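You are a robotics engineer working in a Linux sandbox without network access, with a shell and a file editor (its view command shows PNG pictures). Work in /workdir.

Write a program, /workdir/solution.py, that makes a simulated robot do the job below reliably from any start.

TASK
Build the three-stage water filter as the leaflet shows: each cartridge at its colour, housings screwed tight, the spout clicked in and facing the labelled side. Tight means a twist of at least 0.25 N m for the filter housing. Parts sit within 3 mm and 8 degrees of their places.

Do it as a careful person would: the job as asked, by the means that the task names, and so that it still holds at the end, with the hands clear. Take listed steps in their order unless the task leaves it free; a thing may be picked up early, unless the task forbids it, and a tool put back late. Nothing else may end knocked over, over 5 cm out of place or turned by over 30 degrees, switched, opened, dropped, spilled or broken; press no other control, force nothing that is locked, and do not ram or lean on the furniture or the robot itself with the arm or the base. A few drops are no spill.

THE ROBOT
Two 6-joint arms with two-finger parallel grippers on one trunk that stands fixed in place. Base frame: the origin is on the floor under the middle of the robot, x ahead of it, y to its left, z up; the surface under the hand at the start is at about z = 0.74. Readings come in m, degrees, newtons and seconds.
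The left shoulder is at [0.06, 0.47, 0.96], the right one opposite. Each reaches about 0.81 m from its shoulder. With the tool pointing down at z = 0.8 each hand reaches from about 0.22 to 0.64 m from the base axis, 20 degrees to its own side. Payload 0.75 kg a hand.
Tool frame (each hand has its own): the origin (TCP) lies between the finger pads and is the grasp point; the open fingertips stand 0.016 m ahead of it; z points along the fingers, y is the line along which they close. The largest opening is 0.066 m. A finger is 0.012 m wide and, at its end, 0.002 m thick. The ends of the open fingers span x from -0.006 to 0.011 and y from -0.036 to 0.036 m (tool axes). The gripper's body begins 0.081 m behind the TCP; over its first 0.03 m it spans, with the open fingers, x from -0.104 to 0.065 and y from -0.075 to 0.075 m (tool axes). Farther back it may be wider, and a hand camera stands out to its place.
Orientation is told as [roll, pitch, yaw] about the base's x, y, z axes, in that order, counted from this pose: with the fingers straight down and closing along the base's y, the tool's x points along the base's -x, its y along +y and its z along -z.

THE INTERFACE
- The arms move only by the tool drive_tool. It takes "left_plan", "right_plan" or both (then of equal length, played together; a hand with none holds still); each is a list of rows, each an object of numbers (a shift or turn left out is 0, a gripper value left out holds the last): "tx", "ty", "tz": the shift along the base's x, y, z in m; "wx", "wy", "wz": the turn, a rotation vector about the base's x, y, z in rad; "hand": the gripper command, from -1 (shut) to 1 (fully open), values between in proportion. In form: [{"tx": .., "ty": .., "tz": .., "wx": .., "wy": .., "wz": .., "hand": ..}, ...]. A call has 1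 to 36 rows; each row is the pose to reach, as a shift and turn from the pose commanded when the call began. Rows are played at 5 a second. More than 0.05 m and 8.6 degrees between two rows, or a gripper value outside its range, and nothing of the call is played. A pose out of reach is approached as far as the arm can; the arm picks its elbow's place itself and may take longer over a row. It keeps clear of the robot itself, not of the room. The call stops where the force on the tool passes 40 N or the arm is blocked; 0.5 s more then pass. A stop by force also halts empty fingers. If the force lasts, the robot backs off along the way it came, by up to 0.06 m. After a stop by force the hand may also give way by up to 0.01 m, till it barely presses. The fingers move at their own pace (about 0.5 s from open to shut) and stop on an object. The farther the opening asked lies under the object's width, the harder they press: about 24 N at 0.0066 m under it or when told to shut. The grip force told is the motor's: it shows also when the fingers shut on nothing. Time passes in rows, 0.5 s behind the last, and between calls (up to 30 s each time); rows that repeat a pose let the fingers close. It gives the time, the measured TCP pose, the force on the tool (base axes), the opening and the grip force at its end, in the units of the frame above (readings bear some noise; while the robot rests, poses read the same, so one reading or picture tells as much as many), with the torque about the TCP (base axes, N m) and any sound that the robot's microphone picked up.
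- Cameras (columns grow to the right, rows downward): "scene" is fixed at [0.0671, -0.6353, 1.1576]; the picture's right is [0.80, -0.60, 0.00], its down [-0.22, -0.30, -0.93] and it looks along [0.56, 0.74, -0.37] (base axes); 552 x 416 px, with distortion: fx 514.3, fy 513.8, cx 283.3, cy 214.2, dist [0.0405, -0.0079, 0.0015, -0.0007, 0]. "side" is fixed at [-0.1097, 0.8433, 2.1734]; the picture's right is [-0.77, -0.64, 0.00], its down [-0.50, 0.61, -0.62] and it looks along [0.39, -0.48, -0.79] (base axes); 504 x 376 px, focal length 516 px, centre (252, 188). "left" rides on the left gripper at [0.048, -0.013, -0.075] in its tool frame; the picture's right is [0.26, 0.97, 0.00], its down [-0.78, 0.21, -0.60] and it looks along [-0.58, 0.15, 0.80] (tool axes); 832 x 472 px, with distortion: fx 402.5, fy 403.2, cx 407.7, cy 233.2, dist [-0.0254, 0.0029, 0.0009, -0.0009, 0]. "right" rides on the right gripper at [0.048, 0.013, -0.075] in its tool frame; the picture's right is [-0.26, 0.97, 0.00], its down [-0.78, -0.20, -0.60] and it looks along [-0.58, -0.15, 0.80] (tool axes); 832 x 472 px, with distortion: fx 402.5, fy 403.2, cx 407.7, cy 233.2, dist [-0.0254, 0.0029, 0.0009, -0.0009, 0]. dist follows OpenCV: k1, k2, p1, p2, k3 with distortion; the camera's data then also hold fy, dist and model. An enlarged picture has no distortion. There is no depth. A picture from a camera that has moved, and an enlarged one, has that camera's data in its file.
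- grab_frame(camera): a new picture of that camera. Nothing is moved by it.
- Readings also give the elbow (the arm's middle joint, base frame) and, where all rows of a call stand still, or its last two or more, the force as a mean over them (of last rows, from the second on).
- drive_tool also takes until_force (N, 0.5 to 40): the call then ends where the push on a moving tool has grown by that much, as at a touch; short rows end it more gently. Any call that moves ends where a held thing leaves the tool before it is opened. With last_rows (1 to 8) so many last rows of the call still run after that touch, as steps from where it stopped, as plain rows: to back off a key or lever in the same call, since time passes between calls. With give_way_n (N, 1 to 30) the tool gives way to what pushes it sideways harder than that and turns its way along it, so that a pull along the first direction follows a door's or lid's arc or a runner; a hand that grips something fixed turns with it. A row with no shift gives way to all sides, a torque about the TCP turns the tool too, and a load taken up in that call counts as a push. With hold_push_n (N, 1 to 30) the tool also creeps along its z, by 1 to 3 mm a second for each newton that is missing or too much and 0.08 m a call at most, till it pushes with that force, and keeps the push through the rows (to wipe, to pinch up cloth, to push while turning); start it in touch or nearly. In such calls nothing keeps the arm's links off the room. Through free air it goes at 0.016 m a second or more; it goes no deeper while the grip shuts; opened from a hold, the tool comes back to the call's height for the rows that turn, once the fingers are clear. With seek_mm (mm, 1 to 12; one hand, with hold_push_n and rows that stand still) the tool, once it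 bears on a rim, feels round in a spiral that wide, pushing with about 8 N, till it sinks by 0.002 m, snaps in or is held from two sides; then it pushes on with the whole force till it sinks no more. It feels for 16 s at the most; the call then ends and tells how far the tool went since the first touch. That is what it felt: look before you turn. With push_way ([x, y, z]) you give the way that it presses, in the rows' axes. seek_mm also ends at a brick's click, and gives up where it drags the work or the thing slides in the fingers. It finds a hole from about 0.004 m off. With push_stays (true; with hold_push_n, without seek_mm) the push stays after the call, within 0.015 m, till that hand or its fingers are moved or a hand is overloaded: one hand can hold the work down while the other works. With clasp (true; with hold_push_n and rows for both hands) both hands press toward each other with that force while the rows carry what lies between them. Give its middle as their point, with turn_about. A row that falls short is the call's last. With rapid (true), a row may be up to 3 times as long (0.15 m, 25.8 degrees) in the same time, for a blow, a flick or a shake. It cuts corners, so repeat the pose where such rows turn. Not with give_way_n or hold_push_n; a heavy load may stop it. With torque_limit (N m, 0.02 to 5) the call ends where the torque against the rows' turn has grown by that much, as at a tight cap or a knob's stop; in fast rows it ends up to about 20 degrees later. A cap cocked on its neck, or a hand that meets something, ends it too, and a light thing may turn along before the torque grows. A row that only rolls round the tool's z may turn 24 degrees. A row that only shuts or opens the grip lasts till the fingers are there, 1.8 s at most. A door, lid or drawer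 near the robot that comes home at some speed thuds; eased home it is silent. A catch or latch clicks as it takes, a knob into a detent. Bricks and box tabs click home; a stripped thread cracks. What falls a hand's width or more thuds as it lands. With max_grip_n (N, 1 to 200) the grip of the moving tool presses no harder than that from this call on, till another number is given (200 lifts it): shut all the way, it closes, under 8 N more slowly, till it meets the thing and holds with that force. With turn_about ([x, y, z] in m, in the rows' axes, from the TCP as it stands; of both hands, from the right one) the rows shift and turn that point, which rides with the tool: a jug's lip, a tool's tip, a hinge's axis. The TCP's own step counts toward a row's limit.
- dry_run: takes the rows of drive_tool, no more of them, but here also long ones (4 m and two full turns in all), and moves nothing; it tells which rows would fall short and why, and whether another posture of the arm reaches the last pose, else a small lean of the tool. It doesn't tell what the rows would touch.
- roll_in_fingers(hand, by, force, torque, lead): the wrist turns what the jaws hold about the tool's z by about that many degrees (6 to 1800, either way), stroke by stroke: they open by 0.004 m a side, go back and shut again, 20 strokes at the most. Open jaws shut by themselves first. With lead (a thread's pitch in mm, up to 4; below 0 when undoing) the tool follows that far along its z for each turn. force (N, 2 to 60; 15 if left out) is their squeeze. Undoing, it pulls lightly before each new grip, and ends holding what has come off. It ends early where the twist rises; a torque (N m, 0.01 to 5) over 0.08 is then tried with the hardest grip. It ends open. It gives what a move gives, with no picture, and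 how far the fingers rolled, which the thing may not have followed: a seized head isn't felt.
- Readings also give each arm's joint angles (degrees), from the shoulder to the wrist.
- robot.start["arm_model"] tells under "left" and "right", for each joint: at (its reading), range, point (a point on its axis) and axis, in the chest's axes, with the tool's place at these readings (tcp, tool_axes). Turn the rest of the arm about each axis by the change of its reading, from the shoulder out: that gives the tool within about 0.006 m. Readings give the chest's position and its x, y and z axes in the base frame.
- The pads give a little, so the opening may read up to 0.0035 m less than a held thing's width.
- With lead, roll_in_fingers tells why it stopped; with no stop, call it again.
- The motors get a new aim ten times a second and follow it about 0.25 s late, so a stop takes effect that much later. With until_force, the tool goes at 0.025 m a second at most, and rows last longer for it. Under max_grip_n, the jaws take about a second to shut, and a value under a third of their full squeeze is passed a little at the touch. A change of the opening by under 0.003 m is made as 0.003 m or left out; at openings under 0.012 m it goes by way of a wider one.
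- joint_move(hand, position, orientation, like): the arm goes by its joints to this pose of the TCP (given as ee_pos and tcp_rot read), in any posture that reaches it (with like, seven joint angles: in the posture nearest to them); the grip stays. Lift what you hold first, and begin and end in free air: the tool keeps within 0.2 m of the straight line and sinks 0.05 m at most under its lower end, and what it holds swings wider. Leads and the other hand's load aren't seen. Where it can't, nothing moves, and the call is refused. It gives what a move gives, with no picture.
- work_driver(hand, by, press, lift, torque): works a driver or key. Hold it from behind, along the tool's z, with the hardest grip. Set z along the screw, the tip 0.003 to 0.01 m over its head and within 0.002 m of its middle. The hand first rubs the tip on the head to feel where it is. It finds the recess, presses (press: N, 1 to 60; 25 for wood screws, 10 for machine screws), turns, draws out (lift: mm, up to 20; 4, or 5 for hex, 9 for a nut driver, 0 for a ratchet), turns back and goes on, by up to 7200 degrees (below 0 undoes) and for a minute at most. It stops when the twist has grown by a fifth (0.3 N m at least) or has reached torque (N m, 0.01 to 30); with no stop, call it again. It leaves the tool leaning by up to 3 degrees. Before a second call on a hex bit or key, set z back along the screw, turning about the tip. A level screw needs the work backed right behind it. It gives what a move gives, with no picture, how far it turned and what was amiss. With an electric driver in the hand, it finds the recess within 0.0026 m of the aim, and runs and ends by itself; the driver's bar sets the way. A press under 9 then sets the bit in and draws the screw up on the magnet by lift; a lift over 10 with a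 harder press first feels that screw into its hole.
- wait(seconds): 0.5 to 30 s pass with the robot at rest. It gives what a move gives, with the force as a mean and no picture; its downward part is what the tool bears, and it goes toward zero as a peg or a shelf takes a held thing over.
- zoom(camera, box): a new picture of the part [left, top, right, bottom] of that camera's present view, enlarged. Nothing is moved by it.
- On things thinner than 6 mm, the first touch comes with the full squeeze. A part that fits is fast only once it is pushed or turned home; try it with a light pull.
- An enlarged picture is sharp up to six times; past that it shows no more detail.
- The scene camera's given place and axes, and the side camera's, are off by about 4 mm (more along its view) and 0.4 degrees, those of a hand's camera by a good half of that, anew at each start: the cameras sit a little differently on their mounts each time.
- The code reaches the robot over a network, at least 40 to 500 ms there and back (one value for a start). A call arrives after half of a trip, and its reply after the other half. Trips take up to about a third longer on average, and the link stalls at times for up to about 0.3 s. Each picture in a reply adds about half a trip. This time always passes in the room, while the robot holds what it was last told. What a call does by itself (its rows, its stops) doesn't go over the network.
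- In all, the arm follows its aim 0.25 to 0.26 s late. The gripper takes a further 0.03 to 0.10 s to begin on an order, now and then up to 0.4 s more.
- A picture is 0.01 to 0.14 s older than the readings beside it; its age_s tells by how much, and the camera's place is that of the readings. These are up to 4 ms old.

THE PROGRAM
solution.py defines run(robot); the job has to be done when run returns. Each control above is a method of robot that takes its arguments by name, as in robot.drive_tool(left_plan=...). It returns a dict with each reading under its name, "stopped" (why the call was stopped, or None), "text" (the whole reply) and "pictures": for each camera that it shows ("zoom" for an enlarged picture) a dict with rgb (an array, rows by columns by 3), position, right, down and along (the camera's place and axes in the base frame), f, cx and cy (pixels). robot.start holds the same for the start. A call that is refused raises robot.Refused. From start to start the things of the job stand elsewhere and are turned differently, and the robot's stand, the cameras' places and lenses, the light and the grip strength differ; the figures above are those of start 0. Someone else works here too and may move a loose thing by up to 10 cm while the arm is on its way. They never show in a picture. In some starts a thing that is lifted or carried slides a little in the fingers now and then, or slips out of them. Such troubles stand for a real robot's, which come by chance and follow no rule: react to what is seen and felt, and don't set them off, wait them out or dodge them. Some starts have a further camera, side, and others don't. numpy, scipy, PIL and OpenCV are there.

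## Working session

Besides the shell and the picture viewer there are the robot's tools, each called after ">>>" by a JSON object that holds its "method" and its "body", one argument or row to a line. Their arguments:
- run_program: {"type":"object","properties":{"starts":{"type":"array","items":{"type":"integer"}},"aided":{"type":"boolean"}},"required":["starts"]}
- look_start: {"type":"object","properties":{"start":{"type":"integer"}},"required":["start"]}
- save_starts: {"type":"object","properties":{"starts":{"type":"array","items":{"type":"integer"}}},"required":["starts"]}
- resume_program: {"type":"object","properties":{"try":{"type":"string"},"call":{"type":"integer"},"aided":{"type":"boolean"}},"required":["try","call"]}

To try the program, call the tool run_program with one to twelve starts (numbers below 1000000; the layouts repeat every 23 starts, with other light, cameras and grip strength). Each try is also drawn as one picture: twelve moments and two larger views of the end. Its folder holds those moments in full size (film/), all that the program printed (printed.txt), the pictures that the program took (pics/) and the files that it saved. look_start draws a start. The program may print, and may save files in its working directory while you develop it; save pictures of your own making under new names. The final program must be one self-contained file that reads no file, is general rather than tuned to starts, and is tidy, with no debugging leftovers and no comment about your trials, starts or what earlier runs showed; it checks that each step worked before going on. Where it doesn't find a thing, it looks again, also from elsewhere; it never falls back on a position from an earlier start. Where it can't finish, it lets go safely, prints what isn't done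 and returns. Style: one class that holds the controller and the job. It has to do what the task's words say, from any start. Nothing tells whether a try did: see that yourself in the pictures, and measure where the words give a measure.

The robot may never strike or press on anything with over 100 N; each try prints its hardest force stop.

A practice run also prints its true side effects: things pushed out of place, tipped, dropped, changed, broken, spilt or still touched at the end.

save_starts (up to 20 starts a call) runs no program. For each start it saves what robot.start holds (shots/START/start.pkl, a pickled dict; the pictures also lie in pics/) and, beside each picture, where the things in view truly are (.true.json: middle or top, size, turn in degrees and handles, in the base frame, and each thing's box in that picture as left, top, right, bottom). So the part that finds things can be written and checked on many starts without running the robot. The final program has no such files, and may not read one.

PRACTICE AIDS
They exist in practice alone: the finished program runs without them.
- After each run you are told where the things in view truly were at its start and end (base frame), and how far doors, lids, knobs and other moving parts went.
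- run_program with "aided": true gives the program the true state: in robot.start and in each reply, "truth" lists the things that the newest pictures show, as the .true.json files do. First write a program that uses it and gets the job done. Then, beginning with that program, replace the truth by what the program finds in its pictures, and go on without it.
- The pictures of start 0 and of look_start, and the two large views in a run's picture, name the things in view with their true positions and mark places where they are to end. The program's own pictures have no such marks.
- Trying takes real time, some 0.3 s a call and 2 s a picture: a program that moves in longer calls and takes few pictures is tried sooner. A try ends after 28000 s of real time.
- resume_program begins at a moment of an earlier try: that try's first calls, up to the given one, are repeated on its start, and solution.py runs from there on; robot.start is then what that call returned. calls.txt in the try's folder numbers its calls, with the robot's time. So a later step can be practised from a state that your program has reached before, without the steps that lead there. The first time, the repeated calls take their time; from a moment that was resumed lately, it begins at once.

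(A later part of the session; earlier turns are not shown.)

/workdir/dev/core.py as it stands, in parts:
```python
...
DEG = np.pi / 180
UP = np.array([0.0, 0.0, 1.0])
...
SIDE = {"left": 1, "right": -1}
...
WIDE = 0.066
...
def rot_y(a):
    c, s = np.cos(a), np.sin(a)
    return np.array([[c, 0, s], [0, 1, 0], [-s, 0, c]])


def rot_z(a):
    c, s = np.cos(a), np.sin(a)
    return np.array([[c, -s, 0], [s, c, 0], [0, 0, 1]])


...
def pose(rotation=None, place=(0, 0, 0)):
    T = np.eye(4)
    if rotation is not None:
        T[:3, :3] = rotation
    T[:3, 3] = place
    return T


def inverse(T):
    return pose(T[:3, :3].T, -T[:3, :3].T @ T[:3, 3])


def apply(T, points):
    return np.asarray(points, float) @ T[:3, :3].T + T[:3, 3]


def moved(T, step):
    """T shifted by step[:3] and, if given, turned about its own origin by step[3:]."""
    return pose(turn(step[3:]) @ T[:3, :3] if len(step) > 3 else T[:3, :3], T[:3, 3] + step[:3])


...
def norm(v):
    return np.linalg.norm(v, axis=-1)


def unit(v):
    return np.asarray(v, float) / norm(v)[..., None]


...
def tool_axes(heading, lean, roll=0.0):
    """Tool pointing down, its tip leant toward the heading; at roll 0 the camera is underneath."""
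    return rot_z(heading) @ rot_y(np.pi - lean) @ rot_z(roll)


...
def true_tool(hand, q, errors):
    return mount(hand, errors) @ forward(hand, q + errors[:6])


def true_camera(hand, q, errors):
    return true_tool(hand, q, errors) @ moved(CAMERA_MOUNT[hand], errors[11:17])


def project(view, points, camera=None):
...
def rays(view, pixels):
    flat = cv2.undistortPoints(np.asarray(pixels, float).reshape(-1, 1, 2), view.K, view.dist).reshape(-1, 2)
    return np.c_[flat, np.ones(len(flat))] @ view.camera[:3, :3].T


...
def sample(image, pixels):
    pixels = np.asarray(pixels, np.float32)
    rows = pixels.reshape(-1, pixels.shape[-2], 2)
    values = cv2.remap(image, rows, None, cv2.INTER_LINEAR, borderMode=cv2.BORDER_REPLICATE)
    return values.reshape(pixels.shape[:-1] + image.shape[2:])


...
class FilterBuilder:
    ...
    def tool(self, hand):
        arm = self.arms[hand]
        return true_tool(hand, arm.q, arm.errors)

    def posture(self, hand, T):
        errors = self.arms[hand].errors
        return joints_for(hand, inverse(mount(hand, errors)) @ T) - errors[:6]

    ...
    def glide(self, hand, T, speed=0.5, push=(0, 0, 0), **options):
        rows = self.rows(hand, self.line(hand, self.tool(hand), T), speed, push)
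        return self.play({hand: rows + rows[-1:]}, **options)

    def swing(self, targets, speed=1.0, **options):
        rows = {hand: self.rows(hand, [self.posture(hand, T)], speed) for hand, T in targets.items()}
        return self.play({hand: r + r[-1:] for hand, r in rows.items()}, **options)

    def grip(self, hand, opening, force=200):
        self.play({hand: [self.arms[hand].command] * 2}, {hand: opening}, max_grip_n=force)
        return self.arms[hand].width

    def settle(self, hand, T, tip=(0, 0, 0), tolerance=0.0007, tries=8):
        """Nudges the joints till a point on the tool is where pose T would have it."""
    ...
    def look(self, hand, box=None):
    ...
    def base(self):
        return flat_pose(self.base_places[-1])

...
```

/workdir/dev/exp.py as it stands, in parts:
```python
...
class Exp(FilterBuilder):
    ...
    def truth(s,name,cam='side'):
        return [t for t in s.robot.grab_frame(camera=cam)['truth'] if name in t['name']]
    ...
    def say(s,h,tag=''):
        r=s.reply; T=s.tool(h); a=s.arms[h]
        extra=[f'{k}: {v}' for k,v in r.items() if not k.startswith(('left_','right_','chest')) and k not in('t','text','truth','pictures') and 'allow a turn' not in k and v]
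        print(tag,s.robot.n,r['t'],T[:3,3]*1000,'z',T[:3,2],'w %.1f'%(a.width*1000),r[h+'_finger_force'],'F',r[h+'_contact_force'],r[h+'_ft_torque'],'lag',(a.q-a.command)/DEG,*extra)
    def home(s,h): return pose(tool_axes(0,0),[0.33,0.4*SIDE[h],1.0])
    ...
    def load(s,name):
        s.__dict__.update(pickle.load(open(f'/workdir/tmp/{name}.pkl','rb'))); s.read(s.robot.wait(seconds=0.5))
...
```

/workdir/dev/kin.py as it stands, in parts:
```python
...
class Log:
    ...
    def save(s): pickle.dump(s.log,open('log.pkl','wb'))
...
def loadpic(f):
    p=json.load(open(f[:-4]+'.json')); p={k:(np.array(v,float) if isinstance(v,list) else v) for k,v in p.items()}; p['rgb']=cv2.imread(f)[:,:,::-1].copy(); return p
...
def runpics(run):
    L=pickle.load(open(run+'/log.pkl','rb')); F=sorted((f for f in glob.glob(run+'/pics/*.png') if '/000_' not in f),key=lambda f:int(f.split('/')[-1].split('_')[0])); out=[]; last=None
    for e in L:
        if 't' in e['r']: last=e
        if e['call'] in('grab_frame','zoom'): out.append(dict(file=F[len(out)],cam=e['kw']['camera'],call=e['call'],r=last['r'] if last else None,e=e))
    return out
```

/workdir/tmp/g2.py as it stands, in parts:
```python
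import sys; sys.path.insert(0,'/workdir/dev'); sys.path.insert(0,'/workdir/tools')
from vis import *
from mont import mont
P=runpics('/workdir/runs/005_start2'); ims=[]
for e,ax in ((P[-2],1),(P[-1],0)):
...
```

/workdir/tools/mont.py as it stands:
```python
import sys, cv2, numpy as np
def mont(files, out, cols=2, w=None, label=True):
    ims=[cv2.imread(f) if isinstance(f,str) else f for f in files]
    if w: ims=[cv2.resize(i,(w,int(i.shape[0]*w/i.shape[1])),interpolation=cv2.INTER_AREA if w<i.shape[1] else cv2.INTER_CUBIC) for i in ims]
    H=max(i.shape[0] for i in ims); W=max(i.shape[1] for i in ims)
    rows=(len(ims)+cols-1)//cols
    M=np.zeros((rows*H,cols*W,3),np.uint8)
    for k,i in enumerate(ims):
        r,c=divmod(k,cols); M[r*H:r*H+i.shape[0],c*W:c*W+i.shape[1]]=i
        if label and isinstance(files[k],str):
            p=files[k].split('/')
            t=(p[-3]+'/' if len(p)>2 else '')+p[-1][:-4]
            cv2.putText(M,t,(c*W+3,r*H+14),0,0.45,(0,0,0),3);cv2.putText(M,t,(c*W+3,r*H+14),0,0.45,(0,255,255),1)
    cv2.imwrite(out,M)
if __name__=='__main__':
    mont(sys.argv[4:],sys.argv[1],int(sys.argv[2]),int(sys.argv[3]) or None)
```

View /workdir/tmp/a.png

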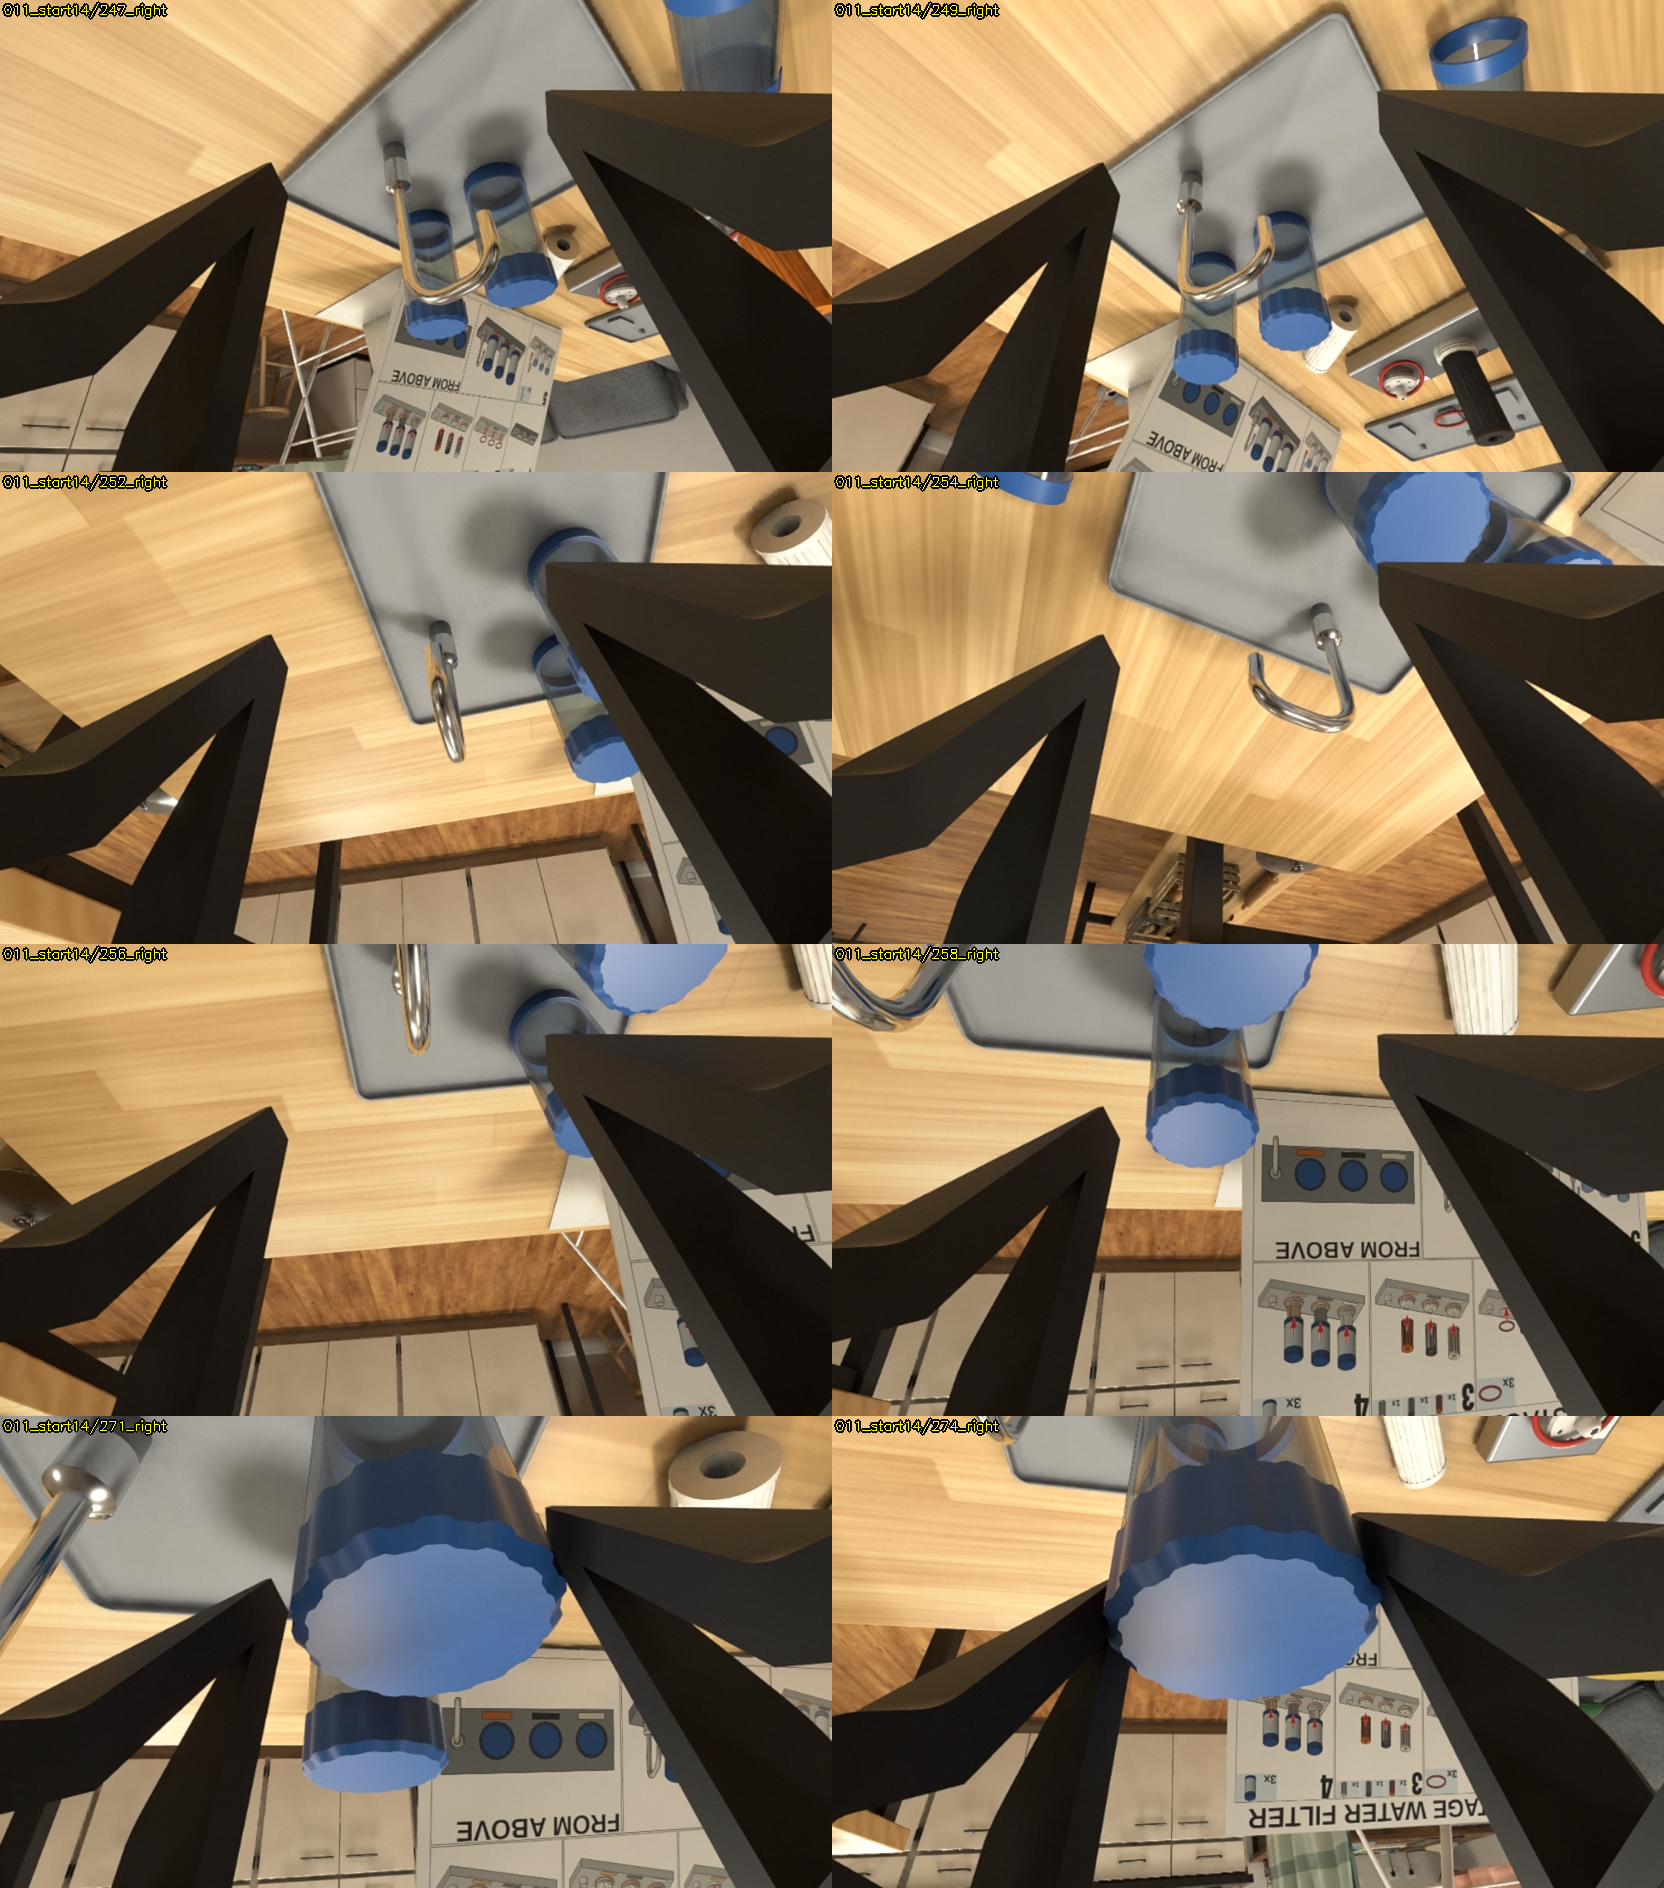

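```bash
cd /workdir
cat > dev/off.py <<'E'
import sys; sys.path[:0]=['/workdir/dev','/workdir/tools']
from core import *
import kin, pickle, glob
from mont import mont
np.set_printoptions(precision=2,suppress=True,linewidth=200)
def views(run):
    out={}
    for p in kin.runpics('/workdir/runs/'+run):
        h=p['cam']
        if h not in SIDE: continue
        P=kin.loadpic(p['file']); n=p['e']['note'][h]
        K=np.array([[P["f"],0,P["cx"]],[0,P.get("fy",P["f"]),P["cy"]],[0,0,1]])
        out[int(p['file'].split('/')[-1][:3])]=Record(hand=h,q=n['q'],camera=true_camera(h,n['q'],n['err']),tool=true_tool(h,n['q'],n['err']),width=n['width'],rgb=P['rgb'].astype(np.float32),K=K,dist=np.array(P.get('dist',np.zeros(5)),float))
    return out
def tri(obs):
    A=0;b=0
    for v,uv in obs:
        d=unit(rays(v,uv)[0]); M=np.eye(3)-np.outer(d,d); A=A+M; b=b+M@v.camera[:3,3]
    return np.linalg.solve(A,b)
def crop(v,box,k,pts=(),grid=0):
    l,t,r,b=box; im=cv2.resize(np.clip(v.rgb,0,255).astype(np.uint8)[t:b,l:r,::-1],None,fx=k,fy=k,interpolation=cv2.INTER_CUBIC)
    for u,w in np.reshape(pts,(-1,2)): cv2.circle(im,(int((u-l+.5)*k),int((w-t+.5)*k)),1,(0,255,0),-1)
    if grid:
        for u in range(l//grid*grid+grid,r,grid): cv2.putText(im,'|%d'%u,(int((u-l+.5)*k)-2,12),0,.4,(0,0,255),1)
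        for w in range(t//grid*grid+grid,b,grid): cv2.putText(im,'-%d'%w,(0,int((w-t+.5)*k)+4),0,.4,(0,0,255),1)
    return im
E
python - <<'E'
import sys; sys.path.insert(0,'/workdir/dev')
from off import *
V=views('011_start14')
print('outlet',tri([(V[247],(484,212)),(V[249],(431,217)),(V[254],(423,186))])*1000)
print('collar top',tri([(V[247],(398,185)),(V[249],(357,206)),(V[254],(497,167))])*1000)
print('holder foot',tri([(V[247],(394,147)),(V[249],(360,176)),(V[254],(488,138)),(V[252],(440,156))])*1000)
mont([crop(V[247],(370,130,520,320),5,grid=20),crop(V[254],(400,110,550,300),5,grid=20)],'/workdir/tmp/a.png',2)
E
```

```text
outlet [ 533.1  -335.61  921.85]
collar top [ 546.27 -347.6   905.46]
holder foot [ 562.52 -335.78  845.72]
```

View /workdir/tmp/a.png

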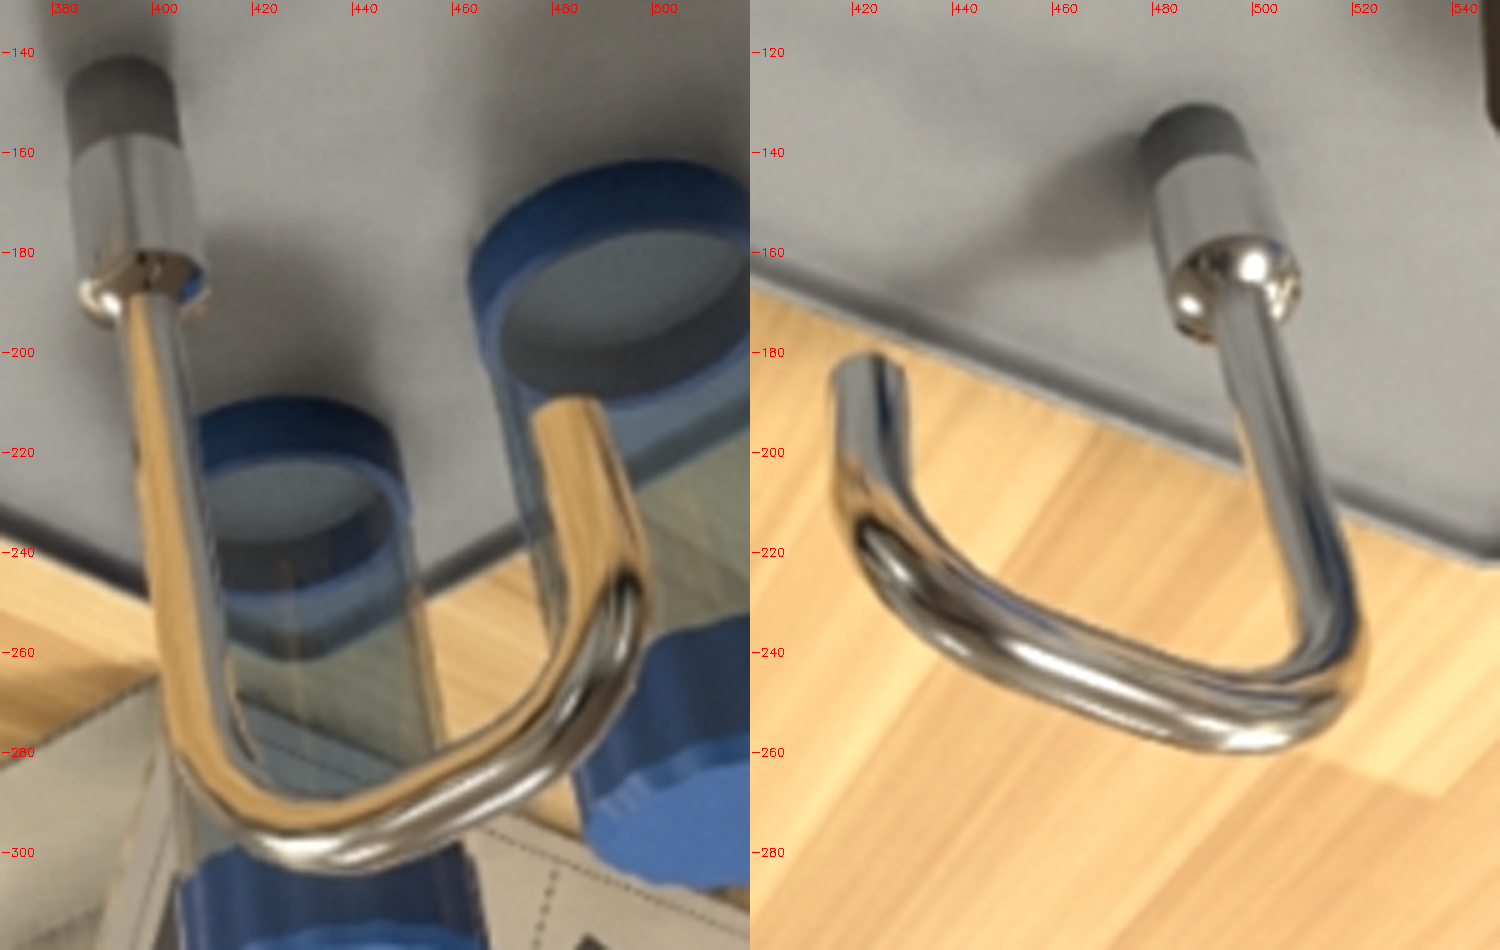

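```bash
cd /workdir; sed -i "s/int(f.split('\/')\[-1\].split('_')\[0\])); out=\[\]; last=None/int(f.split('\/')[-1].split('_')[0])); out=[]; last=None; F=F[len(F)-sum(e['call'] in('grab_frame','zoom') for e in L):]/" dev/kin.py; python - <<'E'
import sys; sys.path.insert(0,'/workdir/dev')
from off import *
V=views('011_start14')
print('outlet',tri([(V[247],(483,212)),(V[249],(431,217)),(V[254],(423,186))])*1000)
print('collar top',tri([(V[247],(398,187)),(V[249],(357,206)),(V[254],(496.5,167))])*1000)
print('holder foot',tri([(V[247],(393.5,149)),(V[249],(360,177)),(V[254],(487.5,139)),(V[252],(440,157))])*1000)
# rectify onto the plane of the J
ims=[]
for k in (247,249,254):
    x,z=np.meshgrid(np.arange(500,600,0.2),np.arange(905,735,-0.2))
    P=np.stack([x,np.full_like(x,-326.5),z],-1)/1000
    im=sample(V[k].rgb,project(V[k],P)).astype(np.uint8)[...,::-1].copy()
    for u in range(0,500,50): cv2.putText(im,'|%d'%(500+u/5),(u-2,12),0,.4,(0,0,255),1)
    for w in range(25,850,50): cv2.putText(im,'-%d'%(905-w/5),(0,w+4),0,.4,(0,0,255),1)
    ims.append(im)
mont(ims,'/workdir/tmp/a.png',3)
E
```

```text
outlet [ 545.37 -325.51  846.96]
collar top [ 610.35 -324.71  784.85]
holder foot [ 611.21 -324.37  742.86]
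```

View /workdir/tmp/a.png

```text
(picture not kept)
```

```bash
cd /workdir; cat > solution.py <<'E'
import sys; sys.path.insert(0,'/workdir/dev')
from exp import *
def run(robot):
    c=Exp(robot); c.load('a14')
    def hz(): return [(t['centre'],t['yaw'],t['tilt'],t['foot_top_z']) for t in c.truth('') if t['name'][-4:] in('pout','base')]
    def zoom(h,X,size):
        v=c.look(h); u,w=project(v,X); a=size/2*402/norm(X-v.camera[:3,3]); b=a*832/472
        u=np.clip(u,b,832-b); w=np.clip(w,a,472-a); c.look(h,[int(u-b),int(w-a),int(u+b),int(w+a)])
    try:
        h='right'
        p=np.array([0.608,-0.325,0.850]); R=tool_axes(0,2*DEG); tip=np.array([0.001,0,0.004]); T=pose(R,p-R@tip); print(c.posture(h,T)/DEG)
        S=pose(rot_z(np.pi)@rot_y(1.7*DEG),[0.6112,-0.325,0.7435]); G=inverse(S)@T
        c.swing({h:moved(T,[-0.01,0,0.08]),'left':pose(tool_axes(-50*DEG,30*DEG),[0.27,0.13,0.85])}); c.glide(h,T,0.2); print(c.settle(h,T)); c.say(h); c.look(h)
        c.grip(h,0); c.say(h,'grip'); c.look(h); print(hz()); c.glide(h,moved(T,[0,0,.04]),.2); c.say(h,'up'); c.glide(h,moved(T,[-0.12,-0.02,.08])); c.look(h)
        S=c.base@pose(rot_z(-np.pi/2),[0.1245,0,0.05]); T=S@G; foot=inverse(G)[:3,3]; print(c.posture(h,T)/DEG)
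        c.swing({h:moved(T,[-0.01,-0.02,.04])}); zoom('left',apply(c.tool(h),foot)+0.075*UP,0.18); zoom('left',apply(c.tool(h),foot)+0.02*UP,0.07)
        c.glide(h,moved(T,[0,0,.006]),0.2); print(c.settle(h,moved(T,[0,0,.006]),foot),hz()); zoom('left',S[:3,3],0.07)
        for z,f in((-.005,0),(-.012,0),(-.018,0),(-.018,8),(-.018,16),(-.018,24),(-.018,32)):
            c.glide(h,moved(T,[0,0,z]),0.05,push=-f*UP); c.say(h,'down'); print(hz())
        zoom('left',S[:3,3],0.07)
        c.glide(h,c.tool(h)); c.grip(h,WIDE); c.look(h); c.glide(h,moved(T,[-0.005,-0.01,0.06])); print(hz());  zoom('left',S[:3,3],0.07); c.swing({h:c.home(h)})
    finally: c.robot.save()
E
```

```text
(no output)
```

>>> {"method": "resume_program", "body": {
  "try": "007_start14",
  "call": 42,
  "aided": true
}}

```text
start 14: the program ran to its end; ended at 119 s after 45 calls; force stops 0; side effects: none; picture: runs/013_start14/film.png
truly, at the start (base frame, m): filter base middle [0.475, 0.031, 0.77], turned -166.0 degrees; sealing ring middle [0.47, 0.277, 0.753], turned -86.0 degrees; white filter cartridge middle [0.639, 0.385, 0.79], turned -86.0 degrees; sealing ring middle [0.558, 0.284, 0.753], turned -86.0 degrees; black filter cartridge middle [0.463, 0.372, 0.79], turned -86.0 degrees; sealing ring middle [0.646, 0.29, 0.753], turned -86.0 degrees; orange filter cartridge middle [0.551, 0.378, 0.79], turned -86.0 degrees; filter housing middle [0.395, -0.257, 0.768], turned -97.0 degrees; filter housing middle [0.583, -0.226, 0.801], turned -90.0 degrees; filter housing middle [0.671, -0.225, 0.801], turned -90.0 degrees; filter spout middle [0.583, -0.326, 0.818], turned -90.0 degrees; cartridge tray middle [0.555, 0.329, 0.747], turned -86.0 degrees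; housing tray middle [0.584, -0.271, 0.751], turned -90.0 degrees
truly, at the end (base frame, m): filter base middle [0.475, 0.031, 0.77], turned -166.0 degrees; sealing ring middle [0.47, 0.277, 0.753], turned -86.0 degrees; white filter cartridge middle [0.639, 0.385, 0.79], turned -86.0 degrees; sealing ring middle [0.558, 0.284, 0.753], turned -86.0 degrees; black filter cartridge middle [0.463, 0.372, 0.79], turned -86.0 degrees; sealing ring middle [0.646, 0.29, 0.753], turned -86.0 degrees; orange filter cartridge middle [0.551, 0.378, 0.79], turned -86.0 degrees; filter housing middle [0.395, -0.257, 0.768], turned -97.0 degrees; filter housing middle [0.583, -0.226, 0.801], turned -90.0 degrees; filter housing middle [0.671, -0.225, 0.801], turned -90.0 degrees; filter spout middle [0.289, 0.055, 0.748], turned -72.0 degrees; cartridge tray middle [0.555, 0.329, 0.747], turned -86.0 degrees; housing tray middle [0.583, -0.271, 0.751], turned -90.0 degrees
.24  0.52 -0.31 -0.17  0.06]
grip 7 77.5 [ 607.81 -324.61  853.78] z [ 0.03  0.   -1.  ] w 8.5 25.9 F [3.9, 1.1, 0.8] [-0.06, -0.07, -0.09] lag [0.22 2.18 0.46 0.03 0.24 0.04]
[([0.475, 0.031, 0.77], -166.0, 0, [0.74, 0.801]), ([0.583, -0.326, 0.819], -89.0, 2, [0.743, 0.895])]
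up 10 80.6 [ 609.34 -324.7   892.98] z [ 0.03  0.   -1.  ] w 8.5 25.9 F [1.0, -0.1, -5.0] [0.08, -0.05, -0.08] lag [-0.04  2.42  0.86  0.37 -0.11  0.03]
[ 58.26  46.01  48.73  -1.35  84.45 135.5 ]
(np.float64(0.0005446717443648411), 0) [([0.475, 0.031, 0.77], -166.0, 0, [0.74, 0.801]), ([0.352, 0.026, 0.869], -164.0, 4, [0.792, 0.946])]
down 22 93.9 [355.27   3.89 898.63] z [ 0.01  0.01 -1.  ] w 8.5 26.0 F [4.0, 9.6, 10.1] [-0.22, 0.1, 0.02] lag [ 0.22  0.51 -0.42  0.29  0.02 -0.05]
[([0.475, 0.031, 0.77], -166.0, 0, [0.74, 0.801]), ([0.352, 0.028, 0.86], -166.0, 7, [0.781, 0.939])]
down 24 96.1 [354.65   5.34 898.37] z [ 0.01  0.02 -1.  ] w 8.5 26.1 F [4.2, 9.2, 13.5] [-0.1, 0.29, 0.04] lag [ 0.52 -0.18 -0.42  0.52  0.01 -0.01]
[([0.475, 0.031, 0.77], -166.0, 0, [0.74, 0.801]), ([0.352, 0.029, 0.859], -167.0, 8, [0.78, 0.939])]
down 26 98.5 [353.35   8.06 897.23] z [ 0.02  0.03 -1.  ] w 8.5 25.9 F [2.7, 8.6, 15.7] [-0.08, 0.33, 0.02] lag [ 0.8  -0.66 -0.46  0.48 -0.23 -0.03]
[([0.475, 0.031, 0.77], -166.0, 0, [0.74, 0.801]), ([0.351, 0.031, 0.858], -168.0, 10, [0.778, 0.938])]
down 28 100.8 [351.53   7.2  896.38] z [ 0.01  0.02 -1.  ] w 8.5 26.3 F [-5.8, -4.9, 13.4] [0.13, 0.01, -0.03] lag [ 0.88 -0.9  -0.66  0.52 -0.09 -0.03]
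[([0.475, 0.031, 0.77], -166.0, 0, [0.74, 0.801]), ([0.349, 0.031, 0.858], -167.0, 10, [0.778, 0.939])]
down 30 103.2 [351.35   6.55 891.1 ] z [ 0.01  0.02 -1.  ] w 8.5 26.1 F [-3.1, -1.0, 14.9] [-0.02, 0.13, 0.04] lag [ 0.86 -0.87 -0.84  0.5  -0.09 -0.08]
[([0.475, 0.031, 0.77], -166.0, 0, [0.74, 0.801]), ([0.349, 0.031, 0.858], -167.0, 10, [0.777, 0.939])]
down 32 106.0 [352.51   1.75 879.99] z [ 0.   -0.01 -1.  ] w 8.5 26.0 F [0.5, 5.0, 16.7] [-0.01, 0.02, 0.14] lag [ 0.69 -1.19 -0.71 -0.03 -0.56 -0.04]
[([0.475, 0.031, 0.77], -166.0, 0, [0.74, 0.801]), ([0.352, 0.028, 0.86], -171.0, 8, [0.781, 0.939])]
down 34 108.0 [353.61   1.39 878.37] z [-0.   -0.01 -1.  ] w 8.5 25.7 F [-2.3, -1.1, 12.3] [0.13, -0.16, -0.01] lag [ 0.46 -0.81 -0.23 -0.13 -0.42  0.05]
[([0.475, 0.031, 0.77], -166.0, 0, [0.74, 0.801]), ([0.353, 0.028, 0.86], -173.0, 7, [0.781, 0.939])]
[([0.475, 0.031, 0.77], -166.0, 0, [0.74, 0.801]), ([0.289, 0.055, 0.748], -72.0, 93, [0.734, 0.762])]
```

```bash
cd /workdir; python - <<'E'
import sys; sys.path.insert(0,'tools')
from mont import mont
import glob
F=sorted(glob.glob('runs/013_start14/pics/*_right.png'))[-4:-1]+sorted(glob.glob('runs/013_start14/pics/*_zoom.png'))
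mont(F,'tmp/a.png',2,832)
E
```

```text
(no output)
```

View /workdir/tmp/a.png

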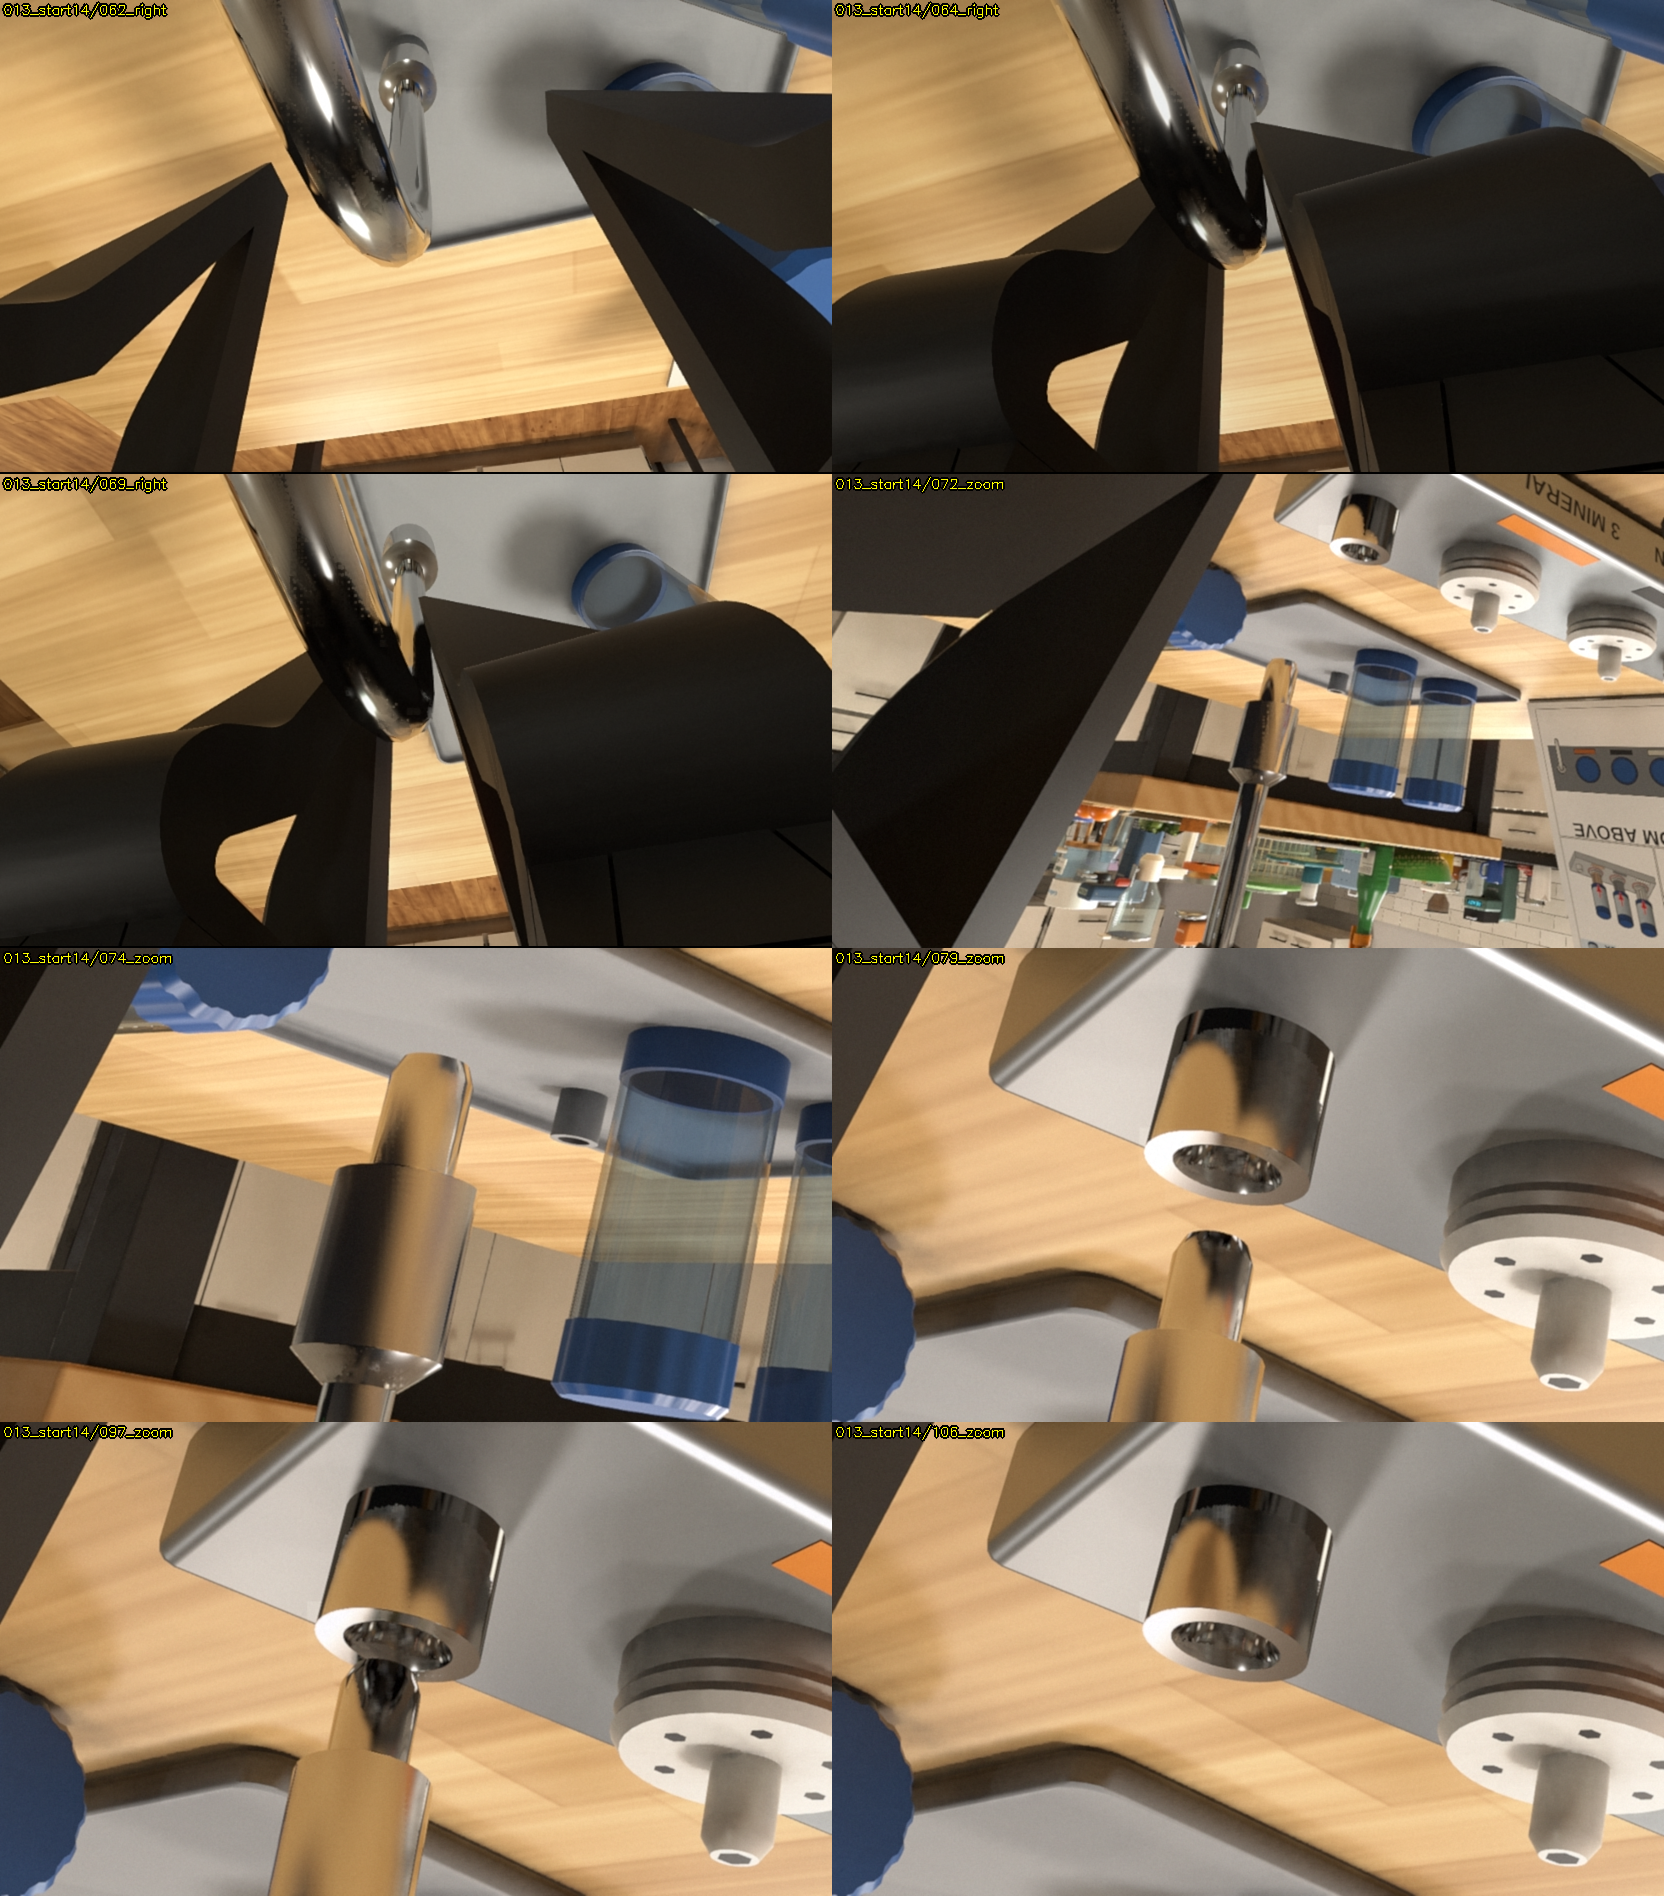

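```bash
cd /workdir; cat > solution.py <<'E'
import sys; sys.path.insert(0,'/workdir/dev')
from exp import *
def run(robot):
    c=Exp(robot); c.load('a14')
    def hz(n='pout'): return [(t['centre'],t['yaw'],t['tilt'],t['foot_top_z']) for t in c.truth('') if t['name'][-4:]==n][:1]
    def zoom(h,X,size):
        v=c.look(h); u,w=project(v,X); a=size/2*402/norm(X-v.camera[:3,3]); b=a*832/472
        u=np.clip(u,b,832-b); w=np.clip(w,a,472-a); c.look(h,[int(u-b),int(w-a),int(u+b),int(w+a)])
    try:
        h='right'
        p=np.array([0.596,-0.325,0.880]); R=tool_axes(0,2*DEG); tip=np.array([0.001,0,0.002]); T=pose(R,p-R@tip)
        S=pose(rot_z(np.pi)@rot_y(1.7*DEG),[0.6112,-0.325,0.7435]); G=inverse(S)@T
        c.swing({h:moved(T,[-0.01,0,0.06]),'left':pose(tool_axes(-50*DEG,30*DEG),[0.27,0.13,0.85])}); c.glide(h,T,0.2); print(c.settle(h,T))
        c.grip(h,0); c.say(h,'grip'); c.look(h); print(hz()); c.glide(h,moved(T,[0,0,.04]),.2); c.look(h); print(hz()); c.glide(h,moved(T,[-0.12,-0.02,.08]))
        S=c.base@pose(rot_z(-np.pi/2),[0.1245,0,0.047]); T=S@G; foot=inverse(G)[:3,3]
        c.swing({h:moved(T,[-0.01,-0.02,.04])}); print(hz())
        c.glide(h,moved(T,[0,0,.006]),0.2); print(c.settle(h,moved(T,[0,0,.006]),foot),hz()); zoom('left',S[:3,3],0.07); c.look(h)
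        c.robot.wait(seconds=15); print(hz());  zoom('left',S[:3,3],0.07); c.look(h)
        for z,f in ((-.005,0),(-.012,0),(-.018,0),(-.018,8),(-.018,16)):
            c.glide(h,moved(T,[0,0,z]),0.05,push=-f*UP); c.say(h,'down'); print(hz())
        zoom('left',S[:3,3],0.07)
        c.glide(h,c.tool(h)); c.grip(h,WIDE); c.glide(h,moved(T,[-0.005,-0.01,0.06])); print(hz());  zoom('left',S[:3,3],0.07); c.swing({h:c.home(h),'left':c.home('left')})
        axis=np.array([np.cos(83*DEG),np.sin(83*DEG),0]); p=np.array([0.393,-0.257,0.768])+axis*0.04
        R=tool_axes(83*DEG,-30*DEG); T=pose(R,p-R@tip); print(c.posture(h,T)/DEG)
        c.swing({h:moved(T,[0,0,0.1])}); c.glide(h,T,0.2); c.look(h); c.grip(h,0); c.say(h,'grip'); c.look(h); c.glide(h,moved(T,[0,0,0.12]),.3); print(hz('sing')); c.look(h)
        for k in range(3): c.robot.wait(seconds=5); print(hz('sing'))
        c.look(h)
    finally: c.robot.save()
E
```

```text
(no output)
```

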